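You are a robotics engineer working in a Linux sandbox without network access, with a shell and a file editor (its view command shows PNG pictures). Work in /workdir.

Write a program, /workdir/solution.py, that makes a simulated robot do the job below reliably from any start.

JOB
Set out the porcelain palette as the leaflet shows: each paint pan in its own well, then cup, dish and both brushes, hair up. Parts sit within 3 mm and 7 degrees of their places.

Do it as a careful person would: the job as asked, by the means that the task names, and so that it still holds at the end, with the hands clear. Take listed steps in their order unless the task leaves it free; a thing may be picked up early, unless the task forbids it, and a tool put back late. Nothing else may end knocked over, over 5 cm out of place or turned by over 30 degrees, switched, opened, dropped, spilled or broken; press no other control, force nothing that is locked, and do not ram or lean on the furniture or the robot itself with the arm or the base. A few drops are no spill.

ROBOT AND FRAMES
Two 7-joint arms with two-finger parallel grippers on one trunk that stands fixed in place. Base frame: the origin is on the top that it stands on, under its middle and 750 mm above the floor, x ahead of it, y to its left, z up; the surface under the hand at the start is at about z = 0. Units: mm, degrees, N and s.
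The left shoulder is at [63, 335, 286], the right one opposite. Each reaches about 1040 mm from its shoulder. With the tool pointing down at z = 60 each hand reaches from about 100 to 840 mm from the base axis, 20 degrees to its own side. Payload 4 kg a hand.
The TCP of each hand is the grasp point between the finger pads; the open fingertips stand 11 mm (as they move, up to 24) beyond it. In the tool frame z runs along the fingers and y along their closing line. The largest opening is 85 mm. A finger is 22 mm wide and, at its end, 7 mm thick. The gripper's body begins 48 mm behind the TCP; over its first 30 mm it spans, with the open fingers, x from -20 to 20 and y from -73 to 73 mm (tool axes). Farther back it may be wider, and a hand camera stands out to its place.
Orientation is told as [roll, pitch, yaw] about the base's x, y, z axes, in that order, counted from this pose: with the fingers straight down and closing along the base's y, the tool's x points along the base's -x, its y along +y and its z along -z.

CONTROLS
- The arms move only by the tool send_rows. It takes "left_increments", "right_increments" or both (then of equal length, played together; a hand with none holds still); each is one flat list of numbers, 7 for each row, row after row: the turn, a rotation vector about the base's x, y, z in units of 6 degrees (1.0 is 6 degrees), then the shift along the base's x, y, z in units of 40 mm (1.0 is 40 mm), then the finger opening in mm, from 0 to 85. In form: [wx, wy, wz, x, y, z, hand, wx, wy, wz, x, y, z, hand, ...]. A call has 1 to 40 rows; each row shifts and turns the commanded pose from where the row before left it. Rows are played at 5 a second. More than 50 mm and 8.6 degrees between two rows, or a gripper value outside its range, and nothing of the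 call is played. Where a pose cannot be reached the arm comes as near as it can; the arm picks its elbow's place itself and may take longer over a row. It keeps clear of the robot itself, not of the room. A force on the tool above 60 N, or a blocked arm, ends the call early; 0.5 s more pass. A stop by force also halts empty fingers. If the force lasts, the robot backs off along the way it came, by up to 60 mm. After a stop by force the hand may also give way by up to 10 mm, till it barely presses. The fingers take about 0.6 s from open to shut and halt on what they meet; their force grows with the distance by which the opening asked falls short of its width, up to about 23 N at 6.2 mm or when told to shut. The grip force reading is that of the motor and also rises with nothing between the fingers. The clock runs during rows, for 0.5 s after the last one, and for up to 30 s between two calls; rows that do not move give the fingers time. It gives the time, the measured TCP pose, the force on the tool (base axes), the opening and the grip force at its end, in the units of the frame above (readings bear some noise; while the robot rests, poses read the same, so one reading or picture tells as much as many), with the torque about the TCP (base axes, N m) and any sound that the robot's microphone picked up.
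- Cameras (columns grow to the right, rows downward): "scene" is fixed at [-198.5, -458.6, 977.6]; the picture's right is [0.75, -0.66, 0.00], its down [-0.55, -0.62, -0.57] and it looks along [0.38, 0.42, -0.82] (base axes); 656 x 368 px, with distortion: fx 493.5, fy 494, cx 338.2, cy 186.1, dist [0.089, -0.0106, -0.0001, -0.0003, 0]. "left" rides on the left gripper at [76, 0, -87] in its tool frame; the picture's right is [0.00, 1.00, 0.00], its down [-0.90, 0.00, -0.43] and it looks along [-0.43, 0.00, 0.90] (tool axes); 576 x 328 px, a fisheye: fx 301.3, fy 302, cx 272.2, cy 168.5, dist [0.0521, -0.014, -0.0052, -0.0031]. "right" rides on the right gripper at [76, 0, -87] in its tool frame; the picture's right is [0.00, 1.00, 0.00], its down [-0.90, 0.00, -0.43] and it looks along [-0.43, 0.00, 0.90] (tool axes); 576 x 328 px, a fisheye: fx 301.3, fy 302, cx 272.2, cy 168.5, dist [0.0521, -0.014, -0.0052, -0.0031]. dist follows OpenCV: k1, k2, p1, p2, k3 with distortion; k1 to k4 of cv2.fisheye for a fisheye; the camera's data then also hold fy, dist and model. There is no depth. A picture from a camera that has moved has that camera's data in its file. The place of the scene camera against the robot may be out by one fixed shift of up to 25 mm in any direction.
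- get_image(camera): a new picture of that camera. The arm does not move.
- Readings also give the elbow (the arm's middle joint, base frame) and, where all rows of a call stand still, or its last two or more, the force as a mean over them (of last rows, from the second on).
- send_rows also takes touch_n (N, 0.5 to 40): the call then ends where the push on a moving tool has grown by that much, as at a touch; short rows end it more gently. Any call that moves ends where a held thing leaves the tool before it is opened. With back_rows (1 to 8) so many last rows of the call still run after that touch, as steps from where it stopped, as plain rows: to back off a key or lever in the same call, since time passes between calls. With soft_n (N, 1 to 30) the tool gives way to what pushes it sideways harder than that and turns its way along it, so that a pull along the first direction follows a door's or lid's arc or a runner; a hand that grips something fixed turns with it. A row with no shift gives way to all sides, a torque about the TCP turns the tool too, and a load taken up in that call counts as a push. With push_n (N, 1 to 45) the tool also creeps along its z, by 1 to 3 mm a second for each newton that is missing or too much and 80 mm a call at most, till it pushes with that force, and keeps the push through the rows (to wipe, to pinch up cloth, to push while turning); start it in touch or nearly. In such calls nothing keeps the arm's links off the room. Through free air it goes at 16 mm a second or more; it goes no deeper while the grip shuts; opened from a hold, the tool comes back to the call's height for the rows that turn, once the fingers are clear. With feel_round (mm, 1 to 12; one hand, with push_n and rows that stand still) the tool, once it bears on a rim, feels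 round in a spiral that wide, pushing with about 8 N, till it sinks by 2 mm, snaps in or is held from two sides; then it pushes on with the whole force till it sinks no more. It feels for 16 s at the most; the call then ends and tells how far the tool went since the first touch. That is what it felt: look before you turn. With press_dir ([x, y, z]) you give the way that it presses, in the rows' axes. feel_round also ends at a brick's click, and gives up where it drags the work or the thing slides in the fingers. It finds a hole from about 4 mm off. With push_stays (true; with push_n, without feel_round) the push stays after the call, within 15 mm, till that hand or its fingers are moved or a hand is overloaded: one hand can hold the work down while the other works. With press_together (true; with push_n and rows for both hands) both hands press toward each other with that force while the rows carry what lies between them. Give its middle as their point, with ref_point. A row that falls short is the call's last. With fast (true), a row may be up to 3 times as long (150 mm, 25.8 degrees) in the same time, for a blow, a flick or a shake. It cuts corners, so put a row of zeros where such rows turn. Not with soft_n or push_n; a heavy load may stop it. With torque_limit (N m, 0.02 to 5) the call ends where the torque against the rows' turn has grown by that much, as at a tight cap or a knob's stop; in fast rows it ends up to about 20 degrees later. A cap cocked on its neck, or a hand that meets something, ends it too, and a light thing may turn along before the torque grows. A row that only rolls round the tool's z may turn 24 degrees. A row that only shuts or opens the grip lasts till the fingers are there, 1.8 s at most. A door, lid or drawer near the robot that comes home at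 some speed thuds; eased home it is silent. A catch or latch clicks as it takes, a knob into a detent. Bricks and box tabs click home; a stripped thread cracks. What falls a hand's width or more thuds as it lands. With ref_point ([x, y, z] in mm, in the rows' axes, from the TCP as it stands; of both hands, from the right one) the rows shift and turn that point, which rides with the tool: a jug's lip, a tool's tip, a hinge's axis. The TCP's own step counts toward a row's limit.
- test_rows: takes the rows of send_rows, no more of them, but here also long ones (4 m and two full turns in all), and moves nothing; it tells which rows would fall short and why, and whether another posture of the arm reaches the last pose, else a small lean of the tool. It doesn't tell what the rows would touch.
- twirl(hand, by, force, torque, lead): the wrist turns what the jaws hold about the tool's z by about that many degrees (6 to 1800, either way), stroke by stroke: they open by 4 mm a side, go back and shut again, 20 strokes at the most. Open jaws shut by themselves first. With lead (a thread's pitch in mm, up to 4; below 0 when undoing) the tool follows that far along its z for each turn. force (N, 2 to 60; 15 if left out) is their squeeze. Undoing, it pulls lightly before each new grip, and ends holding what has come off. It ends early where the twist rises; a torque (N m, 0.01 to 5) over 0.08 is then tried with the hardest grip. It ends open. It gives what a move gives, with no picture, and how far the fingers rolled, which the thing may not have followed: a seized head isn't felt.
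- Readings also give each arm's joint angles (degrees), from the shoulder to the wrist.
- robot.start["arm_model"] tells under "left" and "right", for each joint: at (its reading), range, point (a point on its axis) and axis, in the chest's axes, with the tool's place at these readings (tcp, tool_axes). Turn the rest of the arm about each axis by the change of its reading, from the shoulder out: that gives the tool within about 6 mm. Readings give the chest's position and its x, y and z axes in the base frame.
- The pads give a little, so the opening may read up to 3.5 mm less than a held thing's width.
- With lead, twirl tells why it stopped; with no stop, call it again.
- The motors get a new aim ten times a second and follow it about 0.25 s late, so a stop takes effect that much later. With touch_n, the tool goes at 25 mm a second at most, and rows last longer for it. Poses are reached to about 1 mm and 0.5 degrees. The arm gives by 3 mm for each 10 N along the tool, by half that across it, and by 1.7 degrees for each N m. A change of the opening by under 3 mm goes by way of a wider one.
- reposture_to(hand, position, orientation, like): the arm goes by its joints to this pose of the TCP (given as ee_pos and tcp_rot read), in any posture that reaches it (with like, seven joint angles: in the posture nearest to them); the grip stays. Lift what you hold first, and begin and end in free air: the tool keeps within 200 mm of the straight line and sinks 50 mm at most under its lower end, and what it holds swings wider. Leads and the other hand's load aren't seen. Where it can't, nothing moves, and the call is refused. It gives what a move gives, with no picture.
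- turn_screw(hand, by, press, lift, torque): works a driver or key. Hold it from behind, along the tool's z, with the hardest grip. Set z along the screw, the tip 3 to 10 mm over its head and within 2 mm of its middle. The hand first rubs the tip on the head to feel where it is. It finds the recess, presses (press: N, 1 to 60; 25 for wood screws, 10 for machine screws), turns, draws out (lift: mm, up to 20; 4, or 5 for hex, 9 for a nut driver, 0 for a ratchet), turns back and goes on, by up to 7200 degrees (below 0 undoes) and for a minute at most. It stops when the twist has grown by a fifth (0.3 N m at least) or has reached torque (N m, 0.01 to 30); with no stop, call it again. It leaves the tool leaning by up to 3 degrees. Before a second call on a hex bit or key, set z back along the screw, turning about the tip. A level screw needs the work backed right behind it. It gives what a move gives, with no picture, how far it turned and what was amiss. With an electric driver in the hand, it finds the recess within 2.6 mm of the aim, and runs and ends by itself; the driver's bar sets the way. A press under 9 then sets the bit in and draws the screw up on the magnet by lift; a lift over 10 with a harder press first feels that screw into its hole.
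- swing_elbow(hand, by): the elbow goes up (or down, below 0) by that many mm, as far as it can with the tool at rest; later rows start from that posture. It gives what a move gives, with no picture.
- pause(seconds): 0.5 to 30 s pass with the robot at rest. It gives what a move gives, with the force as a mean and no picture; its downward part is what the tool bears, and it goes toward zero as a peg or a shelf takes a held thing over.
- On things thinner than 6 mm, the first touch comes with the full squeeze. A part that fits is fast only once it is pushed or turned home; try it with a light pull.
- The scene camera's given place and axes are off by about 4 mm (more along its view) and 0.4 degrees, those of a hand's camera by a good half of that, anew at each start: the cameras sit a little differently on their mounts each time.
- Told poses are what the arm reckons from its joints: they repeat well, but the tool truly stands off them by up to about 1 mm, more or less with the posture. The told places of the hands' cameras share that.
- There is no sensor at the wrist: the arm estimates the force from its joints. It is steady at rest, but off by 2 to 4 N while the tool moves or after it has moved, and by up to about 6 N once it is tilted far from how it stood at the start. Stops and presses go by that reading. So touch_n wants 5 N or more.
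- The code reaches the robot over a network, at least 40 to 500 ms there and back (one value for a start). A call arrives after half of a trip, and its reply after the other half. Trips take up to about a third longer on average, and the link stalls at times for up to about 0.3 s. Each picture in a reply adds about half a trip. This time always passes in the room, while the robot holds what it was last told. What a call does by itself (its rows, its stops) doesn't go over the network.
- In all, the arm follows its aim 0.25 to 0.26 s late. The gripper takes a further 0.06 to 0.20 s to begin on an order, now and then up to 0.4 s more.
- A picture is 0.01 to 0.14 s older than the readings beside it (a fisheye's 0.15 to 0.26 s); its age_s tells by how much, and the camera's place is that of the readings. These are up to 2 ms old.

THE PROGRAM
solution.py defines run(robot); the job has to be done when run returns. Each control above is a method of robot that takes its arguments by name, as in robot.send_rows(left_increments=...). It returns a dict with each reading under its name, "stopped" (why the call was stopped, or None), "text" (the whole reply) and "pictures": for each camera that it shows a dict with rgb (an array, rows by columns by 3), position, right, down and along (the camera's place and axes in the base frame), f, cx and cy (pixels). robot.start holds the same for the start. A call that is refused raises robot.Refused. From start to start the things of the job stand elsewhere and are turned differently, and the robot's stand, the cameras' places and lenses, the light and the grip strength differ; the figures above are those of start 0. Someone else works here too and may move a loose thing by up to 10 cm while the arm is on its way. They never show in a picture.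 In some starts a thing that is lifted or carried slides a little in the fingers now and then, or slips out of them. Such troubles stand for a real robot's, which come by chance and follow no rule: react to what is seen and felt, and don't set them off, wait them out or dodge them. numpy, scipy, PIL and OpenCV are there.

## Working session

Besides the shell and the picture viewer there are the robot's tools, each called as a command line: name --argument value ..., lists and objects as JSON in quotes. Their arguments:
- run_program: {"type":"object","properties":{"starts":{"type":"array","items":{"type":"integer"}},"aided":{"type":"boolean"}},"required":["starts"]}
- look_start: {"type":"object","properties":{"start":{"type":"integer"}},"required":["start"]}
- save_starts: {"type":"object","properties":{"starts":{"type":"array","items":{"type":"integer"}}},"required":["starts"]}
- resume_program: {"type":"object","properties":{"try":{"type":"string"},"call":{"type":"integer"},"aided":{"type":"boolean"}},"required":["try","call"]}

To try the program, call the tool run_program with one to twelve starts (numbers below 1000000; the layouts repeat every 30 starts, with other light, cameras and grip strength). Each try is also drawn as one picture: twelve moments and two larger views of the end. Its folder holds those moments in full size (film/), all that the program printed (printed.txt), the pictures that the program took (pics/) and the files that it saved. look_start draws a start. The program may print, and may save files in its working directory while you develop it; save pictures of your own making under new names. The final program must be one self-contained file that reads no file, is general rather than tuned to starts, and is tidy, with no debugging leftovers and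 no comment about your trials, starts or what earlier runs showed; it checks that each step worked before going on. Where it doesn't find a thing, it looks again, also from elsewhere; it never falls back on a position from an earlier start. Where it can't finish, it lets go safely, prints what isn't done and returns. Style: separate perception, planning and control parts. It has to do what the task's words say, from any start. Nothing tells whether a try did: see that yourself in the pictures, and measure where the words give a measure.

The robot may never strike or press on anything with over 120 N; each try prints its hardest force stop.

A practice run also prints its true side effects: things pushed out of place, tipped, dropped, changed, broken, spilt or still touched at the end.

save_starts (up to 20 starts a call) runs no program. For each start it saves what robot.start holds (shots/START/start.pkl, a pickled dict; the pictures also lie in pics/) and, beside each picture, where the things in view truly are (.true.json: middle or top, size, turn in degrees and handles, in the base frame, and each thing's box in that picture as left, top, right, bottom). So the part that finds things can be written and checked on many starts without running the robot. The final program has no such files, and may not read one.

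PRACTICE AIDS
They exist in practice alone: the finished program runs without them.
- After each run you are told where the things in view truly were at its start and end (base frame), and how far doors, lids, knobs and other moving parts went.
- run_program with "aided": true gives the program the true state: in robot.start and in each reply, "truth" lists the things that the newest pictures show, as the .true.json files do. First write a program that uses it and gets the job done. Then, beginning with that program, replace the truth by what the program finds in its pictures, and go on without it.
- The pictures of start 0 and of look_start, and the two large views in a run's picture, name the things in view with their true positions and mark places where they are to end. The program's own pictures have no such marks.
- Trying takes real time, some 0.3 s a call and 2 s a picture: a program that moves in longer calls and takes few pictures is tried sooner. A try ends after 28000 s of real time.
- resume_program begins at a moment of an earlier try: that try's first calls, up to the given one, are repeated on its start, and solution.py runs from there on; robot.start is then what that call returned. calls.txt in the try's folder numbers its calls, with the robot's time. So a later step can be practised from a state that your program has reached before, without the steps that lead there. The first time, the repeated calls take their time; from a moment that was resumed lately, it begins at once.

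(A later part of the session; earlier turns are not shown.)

```bash
cd /workdir; cat src/00_head.py src/10_geometry.py src/20_facts.py src/30_pictures.py
```

```text
"""Sets out the porcelain palette as its leaflet shows.

The hand cameras survey the table and are calibrated on the palette. Then each part in turn is
looked at closely, gripped, measured in the hand against its well, eased in by touch and checked.
"""
import itertools
import math
from dataclasses import dataclass, replace
from functools import partial

import cv2
import numpy as np
from scipy import ndimage
from scipy.optimize import linear_sum_assignment
from scipy.spatial.transform import Rotation

# ----------------------------------------------------------------------------
# Geometry: poses are 4 x 4 matrices, lengths mm, angles degrees
# ----------------------------------------------------------------------------

X, Y, Z = np.eye(3)
TOOL_DOWN = np.diag([-1.0, 1.0, -1.0, 1.0])


def make_pose(position=(0, 0, 0), axes=None):
    pose = np.eye(4)
    pose[:3, 3] = position
    if axes is not None:
        pose[:3, :3] = axes
    return pose


def shift(x=0.0, y=0.0, z=0.0):
    return make_pose((x, y, z))


def turn(rotation_vector):
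    return make_pose(axes=cv2.Rodrigues(np.radians(np.asarray(rotation_vector, float)))[0])


def nudge(six):
    """The pose for a shift (first three numbers) and a rotation vector (last three)."""
    return shift(*six[:3]) @ turn(six[3:6])


def flat_pose(x, y, z, yaw):
    return shift(x, y, z) @ turn(Z * yaw)


def levelled(pose):
    return flat_pose(*pose[:2, 3], 0, yaw_of(pose))


def inverse(pose):
    return make_pose(-pose[:3, :3].T @ pose[:3, 3], pose[:3, :3].T)


def carry(pose, points):
    return np.asarray(points, float) @ pose[:3, :3].T + pose[:3, 3]


def place_of(pose):
    return pose[:3, 3].copy()


def bearing_of(direction):
    return math.degrees(math.atan2(direction[1], direction[0]))


def yaw_of(pose):
    return bearing_of(pose[:3, 0])


def tilt_of(pose):
    return angle_between(pose[:3, 2], Z)


def turn_between(start, end):
    """The rotation vector, in base axes, that takes one pose's axes to another's."""
    return Rotation.from_matrix(end[:3, :3] @ start[:3, :3].T).as_rotvec(degrees=True)


def gap_between(first, second):
    return float(np.linalg.norm(first[:3, 3] - second[:3, 3]))


def angle_between(first, second):
    cosine = np.dot(first, second) / (np.linalg.norm(first) * np.linalg.norm(second))
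    return math.degrees(math.acos(np.clip(cosine, -1, 1)))


def signed_angles(first, second, axis):
    return np.degrees(np.arctan2((np.cross(first, second) * axis).sum(-1), (first * second).sum(-1)))


def wrap(angle, period=360.0):
    return (angle + period / 2) % period - period / 2


def unit(vectors):
    vectors = np.asarray(vectors, float)
    return vectors / (np.linalg.norm(vectors, axis=-1, keepdims=True) + 1e-12)


class Box:
    """A block, given by two opposite corners in the frame of a pose, with a round padding all over."""

    def __init__(self, pose, low, high, padding=0.0):
        low, high = np.asarray(low, float), np.asarray(high, float)
        self.pose = pose @ shift(*(low + high) / 2)
        self.half = np.abs(high - low) / 2
        self.padding = padding

    def grown(self, margin):
        return Box(self.pose, -self.half, self.half, self.padding + margin)

    def local(self, points):
        return (np.asarray(points, float) - self.pose[:3, 3]) @ self.pose[:3, :3]

    def contains(self, point):
        return (np.abs(self.local(point)) < self.half + self.padding).all()

    def hides(self, eye, points):
        """Whether the block lies between an eye and each of the points."""
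        start = self.local(eye)
        way = self.local(points) - start
        way = np.where(np.abs(way) < 1e-9, 1e-9, way)
        half = self.half + 0.9 * self.padding
        first, second = (-half - start) / way, (half - start) / way
        enter, leave = np.minimum(first, second).max(-1), np.maximum(first, second).min(-1)
        return (enter < leave) & (enter < 1) & (leave > 0)


# ----------------------------------------------------------------------------
# The things of the job. A part's frame lies in the middle of its underside, z up as it is to
# stand; the palette's frame lies on the table, x along the rows of wells.
# ----------------------------------------------------------------------------


@dataclass(frozen=True)
class Kind:
    name: str
    size: tuple
    same_at: tuple  # turns about z that leave the shape as it was

    def box(self, pose, margin=0.0):
        x, y, z = self.size
        return Box(pose, (-x / 2 - margin, -y / 2 - margin, -margin),
                   (x / 2 + margin, y / 2 + margin, z + margin))


ANY_TURN = tuple(range(0, 360, 15))
PAN = Kind("pan", (21.0, 32.0, 16.0), (0, 180))
CUP = Kind("cup", (50.0, 50.0, 50.0), ANY_TURN)
DISH = Kind("dish", (50.0, 50.0, 20.0), (0, 90, 180, 270))
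BRUSH = Kind("brush", (8.0, 8.0, 178.0), ANY_TURN)
PALETTE = Kind("palette", (260.0, 175.0, 15.5), (0,))
REST = Kind("brush rest", (114.0, 90.0, 22.0), (0, 180))

PALETTE_TOP = PALETTE.size[2]
WELL_FLOOR = 9.5
WELL_PLAY = {PAN: 0.55, CUP: 0.8, DISH: 0.8}
SOCKET_TOP, SOCKET_FLOOR = 46.0, 15.7
WELL_DEPTH, HOLE_DEPTH = PALETTE_TOP - WELL_FLOOR, SOCKET_TOP - SOCKET_FLOOR
SOCKET_RADIUS, HOLE_RADIUS = 9.6, 4.4
SHELL_TOP, PAINT_TOP = 14.0, 15.2
HANDLE_RADIUS, HANDLE_LENGTH, FERRULE_END = 3.7, 124.6, 148.0
AXIS_ON_REST, REST_PLATE, REST_MIDDLE = 20.0, 8.0, 85.0
LEAFLET_WIDTH, LEAFLET_LENGTH, LEAFLET_DEPTH, LEAFLET_SLOPE = 420.0, 305.0, 190.0, 61.5

# The paints in the leaflet's order, each as it looks in the light that gives the table TABLE_RGB.
PAINTS = {
    "yellow": (275, 235, 80), "orange": (219, 140, 88), "red": (229, 64, 63),
    "pink": (240, 143, 182), "purple": (140, 81, 168), "blue": (62, 90, 193),
    "teal": (60, 173, 168), "green": (70, 153, 54), "ochre": (204, 152, 65),
    "brown": (122, 71, 51), "grey": (170, 166, 166), "black": (60, 53, 49),
}
TABLE_RGB, SHELL_RGB, SHADED_SHELL_RGB = (145, 90, 78), (235, 228, 218), (150, 135, 118)
PAN_NAMES = [paint + " pan" for paint in PAINTS]
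COLOURS = {**dict(zip(PAN_NAMES, PAINTS.values())), "cup": (42, 64, 74), "dish": (150, 165, 130),
           "red brush": (185, 50, 48), "black brush": (52, 48, 45)}

# What the leaflet shows: the kind of each part and its seat in the palette, in the order of work.
SEATS = {name: (PAN, shift(41.0 * (index % 6 - 2.5), -8.5 - 51.0 * (index // 6), WELL_FLOOR))
         for index, name in enumerate(PAN_NAMES)}
SEATS["cup"] = (CUP, shift(-92.0, 51.5, WELL_FLOOR))
SEATS["dish"] = (DISH, shift(-18.0, 51.5, WELL_FLOOR))
SEATS["red brush"] = (BRUSH, shift(56.0, 51.5, SOCKET_FLOOR))
SEATS["black brush"] = (BRUSH, shift(100.0, 51.5, SOCKET_FLOOR))
BRUSH_NAMES = ["red brush", "black brush"]
STAGES = (PAN_NAMES, ["cup"], ["dish"], BRUSH_NAMES)


def socket_boxes(palette):
    low, high = (-SOCKET_RADIUS, -SOCKET_RADIUS, 0), (SOCKET_RADIUS, SOCKET_RADIUS, SOCKET_TOP - 0.1)
    return [Box(palette @ shift(*SEATS[name][1][:2, 3]), low, high) for name in BRUSH_NAMES]


def leaflet_box(foot):
    """The leaning sheet and the room behind it; foot is the middle of its lower edge."""
    return Box(foot @ turn(-Y * LEAFLET_SLOPE), (-100, -LEAFLET_WIDTH / 2, -200),
               (LEAFLET_LENGTH, LEAFLET_WIDTH / 2, 2))


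# ----------------------------------------------------------------------------
# The robot
# ----------------------------------------------------------------------------

SIDES = {"left": 1, "right": -1}
SHOULDERS = {side: np.array([60.0, sign * 330.0, 286.0]) for side, sign in SIDES.items()}
UPPER_ARM, FOREARM, WRIST_TO_TCP = 420.8, 314.4, 309.5
COLUMN_RADIUS, POLE_RADIUS = 47.0, 52.0
FINGER_WIDTH, FULL_OPENING = 22.0, 85.0


def fingertip(opening):
    """How far the fingertips stand beyond the TCP."""
    return float(np.interp(opening, (0, 21, 50, 70, 85), (24, 24, 21, 16, 11)))


def finger_boxes(tool, opening):
    """The fingers as a camera sees them, with the shade that lies right beside the pads."""
    tip, gap = fingertip(opening), opening / 2 - 2.0
    boxes = []
    for sign in (1, -1):
        boxes += [Box(tool, (-12, sign * gap, tip - 40), (12, sign * (gap + 11), tip + 1)),
                  Box(tool, (-14, sign * gap, tip - 62), (14, sign * (gap + 24), tip - 22)),
                  Box(tool, (-20, sign * min(gap, 20), -80), (20, sign * 75, tip - 48))]
    return boxes


def fixed_robot_boxes():
    """The arms' columns, and the foot and the bracket of the camera's pole."""
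    level = np.eye(4)
    columns = [Box(level, shoulder * (1, 1, 0), shoulder, COLUMN_RADIUS) for shoulder in SHOULDERS.values()]
    return columns + [Box(level, 0 * Z, 40 * Z, POLE_RADIUS), Box(level, (-115, -32, 50), (58, 32, 120))]


# ----------------------------------------------------------------------------
# Perception: pictures and colours
# ----------------------------------------------------------------------------

OVEREXPOSED = 240.0


class Camera:
    """A hand's fisheye camera: its lens, and its mount as a pose in the tool's frame."""

    def __init__(self, picture, tool):
        self.size = np.array(picture["rgb"].shape[1::-1])
        self.focal = np.array([picture["f"], picture["fy"]], float)
        self.middle = np.array([picture["cx"], picture["cy"]], float)
        self.bend = np.r_[np.asarray(picture["dist"], float)[::-1], 1.0]
        axes = np.array([picture[key] for key in ("right", "down", "along")], float).T
        self.mount = inverse(tool) @ make_pose(picture["position"], Rotation.from_matrix(axes).as_matrix())

    def pixels(self, points):
        """The pixels of points given in the camera's frame."""
        radius = np.hypot(points[..., 0], points[..., 1]) + 1e-9
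        angle = np.arctan2(radius, points[..., 2])
        capped = np.minimum(angle, 1.2)
        scale = angle * np.polyval(self.bend, capped * capped) / radius
        return self.middle + self.focal * points[..., :2] * scale[..., None]


class View:
    """What a camera has before it with the tool at a pose; without a picture, a view in prospect."""

    def __init__(self, camera, tool, opening, rgb=None):
        self.camera, self.tool = camera, tool
        self.fingers = finger_boxes(tool, opening)
        self.rgb = None if rgb is None else np.asarray(rgb, np.float32)

    @property
    def pose(self):
        return self.tool @ self.camera.mount

    @property
    def eye(self):
        return place_of(self.pose)

    def project(self, points):
        return self.camera.pixels(carry(inverse(self.pose), points))

    def sample(self, pixels):
        grid = np.asarray(pixels, np.float32).reshape(-1, pixels.shape[-2], 2)
        colours = cv2.remap(self.rgb, grid, None, cv2.INTER_LINEAR, borderMode=cv2.BORDER_REPLICATE)
        return colours.reshape(pixels.shape[:-1] + (3,))

    def colours(self, points):
        return self.sample(self.project(points))

    def frames(self, points):
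        pixels = self.project(points)
        return ((pixels > 4) & (pixels < self.camera.size - 5)).all(-1)

    def sees(self, points, blockers=()):
        seen, eye = self.frames(points), self.eye
        for box in [*self.fingers, *blockers]:
            seen[seen] = ~box.hides(eye, points[seen])
        return seen

    def table_colour(self, points=None):
        """The table's colour in this view, near some points or anywhere."""
        colours = self.rgb[::4, ::4] if points is None else self.colours(points)[self.frames(points)]
        bare = colours[is_table(colours)]
        return np.median(bare, 0) if len(bare) else np.array(TABLE_RGB, float)

    def slant(self, point):
        """The angle between the vertical and the line of sight to a point."""
        return angle_between(self.eye - point, Z)


def is_table(rgb):
    red, green, blue = np.moveaxis(rgb, -1, 0)
    return (red > 1.15 * green) & (red < 2.3 * green) & (np.abs(green - blue) < 0.55 * (red - green))


def is_white(rgb):
    red, green, blue = np.moveaxis(rgb, -1, 0)
    return (green > 0.86 * red) & (green > 120) & (blue > 0.75 * green) & (red > 0.86 * blue)


def is_wood(rgb):
    red, green, blue = np.moveaxis(rgb, -1, 0)
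    return (red >= green) & (green - blue > 0.55 * (red - green)) & (blue < 0.85 * green)


def is_bluish(rgb):
    return rgb[..., 2] > 1.03 * rgb[..., 0]


def is_pale(rgb):
    return (rgb[..., 1] > 0.92 * rgb[..., 0]) & (rgb[..., 1] > 0.92 * rgb[..., 2])


def is_scarlet(rgb):
    red, green, blue = np.moveaxis(rgb, -1, 0)
    return (red > 1.85 * green) & (red > 1.85 * blue) & (red > 70)


def is_black(rgb):
    return (rgb.max(-1) < 135) & (rgb[..., 0] < 1.35 * rgb[..., 1] + 6)


def light_on(table):
    """The factors by which the light that gives the table that colour tints other things."""
    cast = np.asarray(table, float) / TABLE_RGB
    return np.sqrt(cast * cast[0])


def unlikeness(rgb, colour):
    """How much colours differ from a given one, shade counting for less than hue."""
    ratio = np.log(rgb + 12) - np.log(np.minimum(colour, 255) + 12)
    shade = ratio.mean(-1, keepdims=True)
    return (((ratio - shade) / 0.1) ** 2).sum(-1) + (shade[..., 0] / 0.35) ** 2


def unlikeness_to_white(rgb, table):
    return np.min([unlikeness(rgb, light_on(table) * shade) for shade in (SHELL_RGB, SHADED_SHELL_RGB)], 0)


def is_unpainted(rgb, name, table):
    """Whether a colour is that of bare porcelain rather than of a pan's paint."""
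    white = unlikeness_to_white(rgb, table)
    return white < 2.5 and unlikeness(rgb, light_on(table) * COLOURS[name]) > white + 3


def paint_misfits(colour, table):
    """How badly a colour fits each paint, given the table's colour in the same light.

    Each paint is tried under a range of brightness and glare; overexposed channels count as equal.
    """
    gamma = 2.2
    cast = np.asarray(table, float) / TABLE_RGB
    light = (cast[0] * np.sqrt(cast / cast[1])) ** gamma
    paints = (np.array(list(PAINTS.values())) / 255.0) ** gamma
    brightness = np.linspace(-1, 1, 21)[:, None]
    glare = np.r_[0, np.geomspace(0.004, 1.2, 24)]
    linear = paints[:, None, None, :] * np.exp(brightness)[..., None] + glare[:, None]
    expected = np.minimum(255 * (light * linear) ** (1 / gamma), OVEREXPOSED)
    misfit = (((expected - np.minimum(colour, OVEREXPOSED)) / 7) ** 2).sum(-1)
    misfit = (misfit + (brightness / 0.18) ** 2 + glare / 0.07).min((1, 2))
    return np.log1p((misfit - misfit.min()) / (4 + misfit.min()))
```

```bash
cd /workdir; cat src/32_outlines.py src/40_world.py
```

```text
# ----------------------------------------------------------------------------
# Perception: fitting the edges of known shapes to a picture
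# ----------------------------------------------------------------------------
# An outline is an array of edge points in a thing's frame. Each has three rows: its place, the
# direction of the edge, and the direction that leads off the face which the edge bounds.
# A face is an outline and points that show the face's colour, or None if it is white.
# A shape is a function that gives a thing's faces as an eye in the thing's frame sees them.


FINE_REACH = 3


def rectangle(middle, width, depth, spacing=4.0):
    edges = []
    for out, across, length in ((X, width, depth), (-X, width, depth), (Y, depth, width), (-Y, depth, width)):
        along = np.cross(Z, out)
        for step in np.linspace(2.5 - length / 2, length / 2 - 2.5, max(2, round(length / spacing))):
            edges.append((middle + out * across / 2 + along * step, along, out))
    return np.array(edges)


def circle(middle, radius, count):
    angles = np.arange(count) * 2 * np.pi / count
    out = np.c_[np.cos(angles), np.sin(angles), 0 * angles]
    return np.stack([middle + out * radius, np.cross(Z, out), out], 1)


def hollow(outline):
    return outline * np.array([1, 1, -1])[:, None]


def near_side(outline, eye, least=0.0):
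    """The edges whose sides face an eye, at more than a least sine."""
    return outline[(unit(eye - outline[:, 0]) * outline[:, 2]).sum(1) > least]


def far_side(outline, eye):
    return near_side(hollow(outline), eye) * np.array([1, 1, -1])[:, None]


def shifted(outline, offset):
    return outline + np.outer((1, 0, 0), offset)


def foot_face(outline, eye):
    """The lower edge of the walls that an eye sees."""
    foot = near_side(outline, eye, 0.25)
    return foot, foot[:, 0] + 6 * Z


def rim_of(name):
    """The edge of a part's well or hole, in the palette's frame."""
    kind, seat = SEATS[name]
    if kind is BRUSH:
        return circle(np.r_[seat[:2, 3], SOCKET_TOP], HOLE_RADIUS, 16)
    middle, (width, depth) = np.r_[seat[:2, 3], PALETTE_TOP], np.array(kind.size[:2]) + 2 * WELL_PLAY[kind]
    return circle(middle, width / 2, 28) if kind is CUP else rectangle(middle, width, depth, 6.0)


RIMS = {name: rim_of(name) for name in SEATS}
SOCKET_EDGES = np.concatenate([circle(np.r_[SEATS[name][1][:2, 3], SOCKET_TOP], SOCKET_RADIUS, 16)
                               for name in BRUSH_NAMES])
PALETTE_FOOT = rectangle(0 * Z, *PALETTE.size[:2], 6.0)
PAINT_EDGES = rectangle(0 * Z, 19.0, 30.0, 2.5)
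PAINT_CORE = rectangle(Z * PAINT_TOP, 8.0, 16.0, 2.0)[:, 0]
PAN_FOOT = rectangle(Z * 1.0, 21.0, 32.0, 2.5)
DISH_TOP = np.concatenate([rectangle(Z * 20.0, 50.0, 50.0), hollow(rectangle(Z * 20.0, 42.2, 42.2))])
DISH_CORE = rectangle(Z * 20.0, 46.0, 46.0)[:, 0]
DISH_FOOT = rectangle(0 * Z, 49.6, 49.6)
CUP_TOP = np.concatenate([circle(Z * 49.0, 24.9, 48), hollow(circle(Z * 49.8, 22.3, 36))])
CUP_CORE = circle(Z * 50.0, 23.5, 36)[:, 0]
CUP_FOOT = circle(0 * Z, 24.6, 48)
HANDLE_AXIS = np.arange(10.0, HANDLE_LENGTH - 4, 4.0)[:, None] * Z
HAIR_CORE = (FERRULE_END + np.arange(2.0, 12.0))[:, None] * Z


def pan_shape(eye):
    return [(shifted(far_side(PAINT_EDGES, eye), Z * PAINT_TOP), PAINT_CORE),
            (shifted(hollow(near_side(PAINT_EDGES, eye)), Z * SHELL_TOP), None), foot_face(PAN_FOOT, eye)]


def cup_shape(eye):
    return [(CUP_TOP, CUP_CORE), foot_face(CUP_FOOT, eye)]


def dish_shape(eye):
    return [(DISH_TOP, DISH_CORE), foot_face(DISH_FOOT, eye)]


def across_brush(eye, height, radius, out):
    """The edge that runs across a brush at a height, on the side toward an eye."""
    aside = unit(np.cross(Z, eye))
    middle = Z * height + radius * np.cross(aside, Z)
    return np.array([(middle + step * aside, aside, out) for step in np.linspace(-1.5, 1.5, 5)])


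def handle_core(eye):
    """Points on a handle to both sides of the highlight that runs along it."""
    return np.concatenate([HANDLE_AXIS + step * unit(np.cross(Z, eye)) for step in (-2, 0, 2)])


def ferrule_shape(eye):
    """Both ends of a brush's ferrule, which show clearly even between the fingers."""
    return [(across_brush(eye, HANDLE_LENGTH, 4.25, Z), handle_core(eye)),
            (across_brush(eye, FERRULE_END, 4.25, -Z), HAIR_CORE)]


def brush_shape(eye):
    aside = unit(np.cross(Z, eye))
    edges = [(point + sign * HANDLE_RADIUS * aside, Z, sign * aside) for point in HANDLE_AXIS for sign in (1, -1)]
    edges += list(across_brush(eye, 0.0, 2.0 * np.sign(eye[2]), -Z))
    return [(np.array(edges), handle_core(eye)), *ferrule_shape(eye)]


def palette_shape(filled, eye):
    """The palette with the parts of those names in their seats."""
    edges = [near_side(PALETTE_FOOT, eye), shifted(far_side(PALETTE_FOOT, eye), Z * PALETTE_TOP), SOCKET_EDGES]
    edges += [hollow(near_side(rim, eye) if name in filled else rim) for name, rim in RIMS.items()]
    faces = [(np.concatenate(edges), None)]
    for kind, seat in ((SEATS[name][0], place_of(SEATS[name][1])) for name in filled if name not in BRUSH_NAMES):
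        faces += [(shifted(outline[::3], seat), core if core is None else core + seat)
                  for outline, core in SHAPES[kind](eye - seat)[:-1]]
    return faces


SHAPES = {PAN: pan_shape, CUP: cup_shape, DISH: dish_shape, BRUSH: brush_shape}


def visible_edges(view, shape, pose, blockers):
    """The edges of a thing that a view shows, and for each the colour of its face."""
    faces = shape(carry(inverse(pose), view.eye))
    colours = np.full((len(faces), 3), 255.0)
    for number, (edges, core) in enumerate(faces):
        if core is not None and len(edges):
            core = carry(pose, core)
            core = core[view.sees(core)]
            colours[number] = np.median(view.colours(core), 0) if len(core) else np.nan
    outline = np.concatenate([edges for edges, _ in faces])
    colours = np.repeat(colours, [len(edges) for edges, _ in faces], 0)
    seen = view.sees(carry(pose, outline[:, 0]), blockers) & ~np.isnan(colours[:, 0])
    return outline[seen], colours[seen]


def steepest_rise(profiles, steps):
    """The step at which each profile rises most sharply, near steps preferred, and whether it is clear."""
    rise = 4 * ndimage.gaussian_filter1d(profiles, 2, axis=1, order=1)
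    best = np.argmax((rise / (1 + (steps / (steps[-1] - 1)) ** 2))[:, 4:-4], 1) + 4
    before, peak, after = (rise[np.arange(len(best)), best + step] for step in (-1, 0, 1))
    fine = np.clip(0.5 * (before - after) / np.minimum(before - 2 * peak + after, -1e-6), -2, 2)
    return steps[best] + 0.25 * fine, (peak > 8) & (np.abs(fine) < 2)


class EdgeMarks:
    """Where a picture shows the edges of a thing that is expected at a pose in the camera's frame.

    An edge is where the colour leaves that of its face. Coloured faces are shaded unevenly, so
    in a narrow search their colour is taken right beside the edge.
    """

    def __init__(self, view, shape, pose, reach, blockers):
        self.view = view
        outline, colours = visible_edges(view, shape, view.pose @ pose, blockers)
        points, along, out = outline.transpose(1, 0, 2)
        self.in_view = 0
        self.points, self.found, self.normal = points, np.zeros((0, 2)), np.zeros((0, 2))
        if not len(points):
            return
        pixels, ahead, beyond = (view.camera.pixels(carry(pose, points + step / 2)) for step in (0, along, out))
        tangent = unit(ahead - pixels)
        normal = tangent[:, ::-1] * (1, -1)
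        normal *= np.sign(((beyond - pixels) * normal).sum(1))[:, None]
        steps = np.arange(-reach - 1, reach + 1.01, 0.25)
        across = pixels[:, None] + steps[:, None] * normal[:, None]
        profile = sum(view.sample(across + side * tangent[:, None]) for side in (-1, 0, 1)) / 3
        local = (colours < 255).any(1, keepdims=True) & (reach <= FINE_REACH)
        inside = np.where(local, profile[:, :4].mean(1), colours)
        offset, clear = steepest_rise(np.linalg.norm(profile - inside[:, None], axis=2), steps)
        self.in_view = int((clear | (profile.min((1, 2)) < OVEREXPOSED)).sum())
        self.points, self.normal = points[clear], normal[clear]
        self.found = (pixels + normal * offset[:, None])[clear]

    def misses(self, pose):
        """How many pixels each edge would lie off its mark with the thing at this pose."""
        return ((self.view.camera.pixels(carry(pose, self.points)) - self.found) * self.normal).sum(1)


def fit_edges(views, shape, layout, spread, reaches, blockers=()):
    """Finds the numbers for which layout(numbers), the thing's pose in each camera, fits best.

    Each number is expected within its spread of zero. Also gives, for each view, how many edge
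    points agree and how many are in view.
    """
    spread = np.asarray(spread, float)
    scaled = np.zeros(len(spread))

    def misses(values):
        return np.concatenate([mark.misses(pose) for mark, pose in zip(marks, layout(values * spread))])

    for reach in reaches:
        marks = [EdgeMarks(view, shape, pose, reach, blockers)
                 for view, pose in zip(views, layout(scaled * spread))]
        miss = misses(scaled)
        slopes = np.stack([(misses(scaled + 0.01 * step) - miss) / 0.01 for step in np.eye(len(spread))], 1)
        for tolerance in np.array([0.7, 0.5, 0.35, 0.25, 0.25]) * reach:
            weighted = slopes.T / (1 + (miss / tolerance) ** 2) ** 2 / max(0.6, reach / 4) ** 2
            step = np.linalg.solve(weighted @ slopes + np.eye(len(spread)), weighted @ miss + scaled)
            scaled, miss = scaled - step, miss - slopes @ step
    agreeing = np.split(np.abs(miss) < 1, np.cumsum([len(mark.points) for mark in marks])[:-1])
    return scaled * spread, [(int(agrees.sum()), mark.in_view) for agrees, mark in zip(agreeing, marks)]


@dataclass
class Fit:
    pose: np.ndarray
    agreeing: int
    in_view: int

    @property
    def support(self):
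        return self.agreeing / max(self.in_view, 1)


def fit_pose(view, shape, guess, spread, reaches, blockers=(), pivot=None):
    """Refines a thing's pose in one view; spread bounds its shifts and turns in the pivot's frame."""
    pivot = guess if pivot is None else pivot
    camera, from_pivot = inverse(view.pose), inverse(pivot) @ guess
    numbers, [counts] = fit_edges(
        [view], shape, lambda six: [camera @ pivot @ nudge(six) @ from_pivot], spread, reaches, blockers)
    return Fit(pivot @ nudge(numbers) @ from_pivot, *counts)


def fit_held(view, kind, held, grip_depth, spread, blockers=()):
    """Refines the pose of a part between the pads; the spread is about the grip: ahead, across and down."""
    shape, closing = ferrule_shape if kind is BRUSH else SHAPES[kind], view.tool[:3, 1]
    pivot = make_pose(carry(view.tool, Z * grip_depth), np.c_[np.cross(Z, closing), closing, -Z])
    fits = [fit_pose(view, shape, shift(z=-slide) @ view.tool @ held, spread, (6, 4, 2.5), blockers, pivot)
            for slide in ((0, 3.5, 7) if spread[2] > 1 else (0,))]
    best = max(fits, key=lambda fit: fit.support)
    return best if best.support > fits[0].support + 0.15 else fits[0]


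@dataclass
class Calibration:
    palette: np.ndarray
    mount: np.ndarray
    supports: np.ndarray  # for each view, the share of the palette's edges that agree


def calibrate(views, palette, blockers):
    """Fits the palette's pose and one camera's mount to views taken at several wrist turns."""
    def layout(numbers):
        placed = palette @ nudge(numbers[:6])
        return [inverse(view.pose @ nudge(numbers[6:12]) @ nudge(numbers[12 + 6 * index:])) @ placed
                for index, view in enumerate(views)]

    spread = [10, 10, 0.2, 0.02, 0.02, 3] + [4, 4, 4, 0.3, 0.3, 0.3] + [0.3, 0.3, 0.3, 0.05, 0.05, 0.05] * len(views)
    numbers, counts = fit_edges(views, partial(palette_shape, ()), layout, spread, (14, 10, 7, 5, 3, 2), blockers)
    return Calibration(levelled(palette @ nudge(numbers[:6])), views[0].camera.mount @ nudge(numbers[6:12]),
                       np.array([agreeing / max(in_view, 1) for agreeing, in_view in counts]))


# ----------------------------------------------------------------------------
# Perception: what is known about the table
# ----------------------------------------------------------------------------

CLOSE_VIEW = 300.0
SEATED_SUPPORT = {PAN: 0.45, CUP: 0.38, DISH: 0.55, BRUSH: 0.4}  # the share of its edges that a seated part shows
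SEATED_WITHIN = {PAN: 1.2, CUP: 2.2, DISH: 2.2, BRUSH: 2.2}  # how far from its seat they may put it


@dataclass(eq=False)
class Part:
    """A loose part that has been seen. Pans have no name of their own: their colours decide."""
    kind: Kind
    pose: np.ndarray
    name: str
    seen_from: float
    trust: int = 0
    misfits: np.ndarray = 0.0
    astray: bool = False  # it doesn't stand on the table as it should, and its pose is rough

    def middle(self):
        return carry(self.pose, Z * self.kind.size[2] / 2)


def lay_of_the_land(views):
    """The world that a survey shows, as yet without its loose parts; None if something is missing."""
    table = find_table(views)
    leaflet = None if table is None else find_leaflet(views, table)
    palette = None if leaflet is None else find_palette(views, table, [leaflet_box(leaflet), *fixed_robot_boxes()])
    return None if palette is None else World(table, leaflet, palette)


class World:
    def __init__(self, table, leaflet, palette):
        behind_leaflet = leaflet[0, 3] + LEAFLET_DEPTH
        self.table = (table[0], np.array([max(table[1][0], behind_leaflet), table[1][1]]))
        self.leaflet, self.palette = leaflet, palette
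        self.rest = None
        self.parts = []
        self.hints = []  # places at which something unknown, faintly like a pan, has shown
        self.placed = []
        self.doubted = set()  # names of parts that were put into their seats but aren't seen there

    def seat(self, name):
        return self.palette @ SEATS[name][1]

    def placed_boxes(self, margin, kinds=(PAN, CUP, DISH, BRUSH)):
        return [SEATS[name][0].box(self.seat(name), margin) for name in self.placed if SEATS[name][0] in kinds]

    def fixed_screens(self):
        return [leaflet_box(self.leaflet), *fixed_robot_boxes()]

    def screens(self):
        """What may stand between a camera and the palette."""
        return [*self.fixed_screens(), *socket_boxes(self.palette), *self.placed_boxes(2.0, (CUP, DISH, BRUSH))]

    def table_screens(self):
        """What may stand between a camera and the table top."""
        return [*self.screens(), PALETTE.box(self.palette @ shift(z=2)), *self.placed_boxes(2.0, (PAN,))]

    def sight_palette(self, view, blockers=()):
        """The palette's pose as a view shows it, or None if it isn't near where it was."""
        shape, blockers = partial(palette_shape, self.placed), [*self.screens(), *blockers]
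        near, far = (fit_pose(view, shape, self.palette, (off, off, 0.5, 0.08, 0.08, off / 3), reaches, blockers)
                     for off, reaches in ((1.2, (5, 3, 2)), (8.0, (16, 10, 5, 3, 2))))
        fit = far if far.agreeing > 1.15 * near.agreeing + 5 else near
        if fit.support < 0.5 and fit.in_view > 20:
            return None
        if fit.agreeing > 60:
            self.palette = levelled(fit.pose)
        return fit.pose

    def search_palette(self, views):
        """Looks for the palette anywhere in some views, and tells whether it was found."""
        guess = find_palette(views, self.table, self.fixed_screens())
        if guess is None:
            return False
        fits = [fit_pose(view, partial(palette_shape, self.placed), guess @ turn(Z * angle),
                         (8, 8, 0.3, 0.05, 0.05, 3), (12, 8, 5, 3, 2), self.fixed_screens())
                for view in views for angle in (0, 180)]
        fit = max(fits, key=lambda fit: fit.agreeing)
        if fit.support > 0.55:
            self.palette = levelled(fit.pose)
        return fit.support > 0.55

    def seating(self, view, name):
        """Whether a view shows a part in its seat; None if it doesn't show that clearly."""
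        kind, seat = SEATS[name]
        others = [SEATS[other][0].box(self.seat(other), 1.0) for other in self.placed if other != name]
        blockers = [*self.fixed_screens(), *socket_boxes(self.palette), PALETTE.box(self.palette), *others]
        palette = self.sight_palette(view, [kind.box(self.seat(name), 2.0)])
        if palette is None:
            return None
        seat = palette @ seat
        spread = (1.5, 1.5, 1.0, 2, 2, 0.01) if kind is BRUSH else (2, 2, 0.2, 0.2, 0.2, 3)
        reach = np.clip(750 / gap_between(view.pose, seat), 2.5, 6)
        fit = fit_pose(view, SHAPES[kind], seat, spread, (reach, reach / 2 + 1, 2), blockers)
        if fit.in_view < 22:
            return None
        if fit.support <= SEATED_SUPPORT[kind] or gap_between(fit.pose, seat) > SEATED_WITHIN[kind]:
            return False
        if kind is PAN and is_unpainted(np.median(view.colours(carry(seat, PAINT_CORE)), 0), name, view.table_colour()):
            return None
        return True

    def sight_stray(self, views, name, around, reach):
        """The pose of a fallen part near a place; None if none shows, or it stands there as it should."""
        (_, right), (far, left) = self.table
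        low, high = np.maximum(around[:2] - reach, (-60, right + 20)), np.minimum(around[:2] + reach, (far, left - 20))
        if not views or (high - low).min() < 30:
            return None
        kind, sought = SEATS[name][0], self.part_named(name)
        known = [*self.screens(), *self.placed_boxes(1.5)]
        known += [part.kind.box(part.pose, 3) for part in self.parts if part is not sought]
        known += [REST.box(self.rest, 3)] if self.rest is not None and kind is not BRUSH else []
        maps = [StrayMap(view, name, low, high, PALETTE.box(self.palette), known) for view in views]
        pose = fit_stray(maps, kind)
        least = 0.25
        if sought is not None and not sought.astray:
            near = gap_between(sought.pose, pose) < max(kind.size) + 10
            least = max(least, share_explained(maps, kind, sought.pose) + 0.3) if near else np.inf
        return pose if share_explained(maps, kind, pose) > least else None

    def add_stray(self, name, pose):
        kind = SEATS[name][0]
        self.forget(self.part_named(name))
        self.parts.append(Part(kind, pose, None if kind is PAN else name, seen_from=0.0, trust=3,
                               misfits=2.0 * (np.array(PAN_NAMES) != name), astray=True))

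    def take_in(self, view):
        """Brings the parts up to date with a view, and gives those that it shows."""
        screens, shown = self.table_screens(), []
        for sighting in spot_things(view, self.table, screens):
            if not sighting.faint or any(part.kind is PAN and gap_between(part.pose, sighting.pose) < 5
                                         and part not in shown for part in self.parts):
                shown.append(self.register(sighting))
            else:
                self.hints.append(place_of(sighting.pose))
        for part in self.parts:
            others = [other.kind.box(other.pose) for other in self.parts if other is not part]
            if (part not in shown and gap_between(view.pose, part.pose) < CLOSE_VIEW
                    and view.slant(part.middle()) < 42 and shows_whole(view, part.kind, part.pose, screens + others)):
                part.trust -= 1
        self.parts = [part for part in self.parts if part.trust > 0]
        self.locate_rest()
        known = [part.kind.box(part.pose, 12) for part in self.parts]
        known += [] if self.rest is None else [REST.box(self.rest, 10)]
        self.hints = [hint for hint in self.hints if not any(box.contains(hint) for box in known)]
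        return shown

    def register(self, sighting):
        alike = [part for part in self.parts
                 if (part.kind, part.name) == (sighting.kind, sighting.name) and not part.astray]
        part = min(alike, key=lambda part: gap_between(part.pose, sighting.pose), default=None)
        if part is None or gap_between(part.pose, sighting.pose) > (40 if part.kind is BRUSH else 15):
            part = Part(sighting.kind, sighting.pose, sighting.name, sighting.distance)
            self.parts.append(part)
        if sighting.distance < max(part.seen_from, CLOSE_VIEW):
            part.pose, part.seen_from = sighting.pose, sighting.distance
        if sighting.kind is PAN:
            part.misfits = part.misfits + sighting.misfits
        part.trust = min(part.trust + 1, 3)
        return part

    def locate_rest(self):
        """The rest lies under the brushes, the red one on its right half."""
        middles = []
        for name, aside in zip(BRUSH_NAMES, (25, -25)):
            brush = self.part_named(name)
            if brush is not None and not brush.astray and abs(brush.pose[2, 3] - AXIS_ON_REST) < 2:
                hair = brush.pose[:3, 2]
                middle = carry(brush.pose, Z * REST_MIDDLE) + np.cross(Z, hair) * aside
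                middles.append((brush.seen_from, flat_pose(*middle[:2], 0, bearing_of(hair))))
        if middles:
            self.rest = min(middles, key=lambda middle: middle[0])[1]

    def part_named(self, name):
        if name not in PAN_NAMES:
            return max((part for part in self.parts if part.name == name),
                       key=lambda part: (part.trust, -part.seen_from), default=None)
        wanted = [pan for pan in PAN_NAMES if pan not in self.placed or pan == name]
        pans = [part for part in self.parts if part.kind is PAN]
        costs = np.full((len(wanted), len(pans) + len(wanted)), 3.0)
        for column, pan in enumerate(pans):
            misfits = pan.misfits - pan.misfits.min()
            costs[:, column] = misfits[[PAN_NAMES.index(other) for other in wanted]] - 0.3 * pan.trust
        column = linear_sum_assignment(costs)[1][wanted.index(name)]
        return pans[column] if column < len(pans) else None

    def forget(self, part):
        self.parts = [other for other in self.parts if other is not part]

    def mark_placed(self, name, part):
        self.parts = [other for other in self.parts if other is not part and other.name != name]
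        self.placed.append(name)
        self.doubted.discard(name)

    def forget_doubles(self):
        """Drops the sightings that are left over once each name has its part."""
        named = [self.part_named(name) for name in SEATS if name not in self.placed]
        self.parts = [part for part in self.parts if part in named]

    def missing(self):
        return [name for name in SEATS if name not in self.placed and self.part_named(name) is None]

    def obstacles(self, apart_from=None):
        """Everything that a hand has to keep clear of, with room for what is uncertain."""
        (_, right), (far, left) = self.table
        level = np.eye(4)
        boxes = [Box(level, (-500, -2000, -100), (2000, 2000, 0)),
                 Box(level, (far - 5, -2000, 0), (2000, 2000, 2000)),
                 Box(level, (-500, -2000, 0), (2000, right + 5, 2000)),
                 Box(level, (-500, left + 100, 0), (2000, 2000, 2000)),
                 leaflet_box(self.leaflet).grown(8), PALETTE.box(self.palette), *socket_boxes(self.palette),
                 *(box.grown(8) for box in fixed_robot_boxes()), *self.placed_boxes(1.0)]
        boxes += [part.kind.box(part.pose, 1.5) for part in self.parts if part is not apart_from]
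        boxes += [SEATS[name][0].box(self.seat(name), 5) for name in self.doubted]
        if self.rest is not None:
            length, width, height = REST.size
            boxes.append(Box(self.rest, (-length / 2, -width / 2, 0), (length / 2, width / 2, REST_PLATE)))
            boxes += [Box(self.rest, (sign * 44, -width / 2, 0), (sign * length / 2, width / 2, height))
                      for sign in (1, -1)]
        return boxes
```

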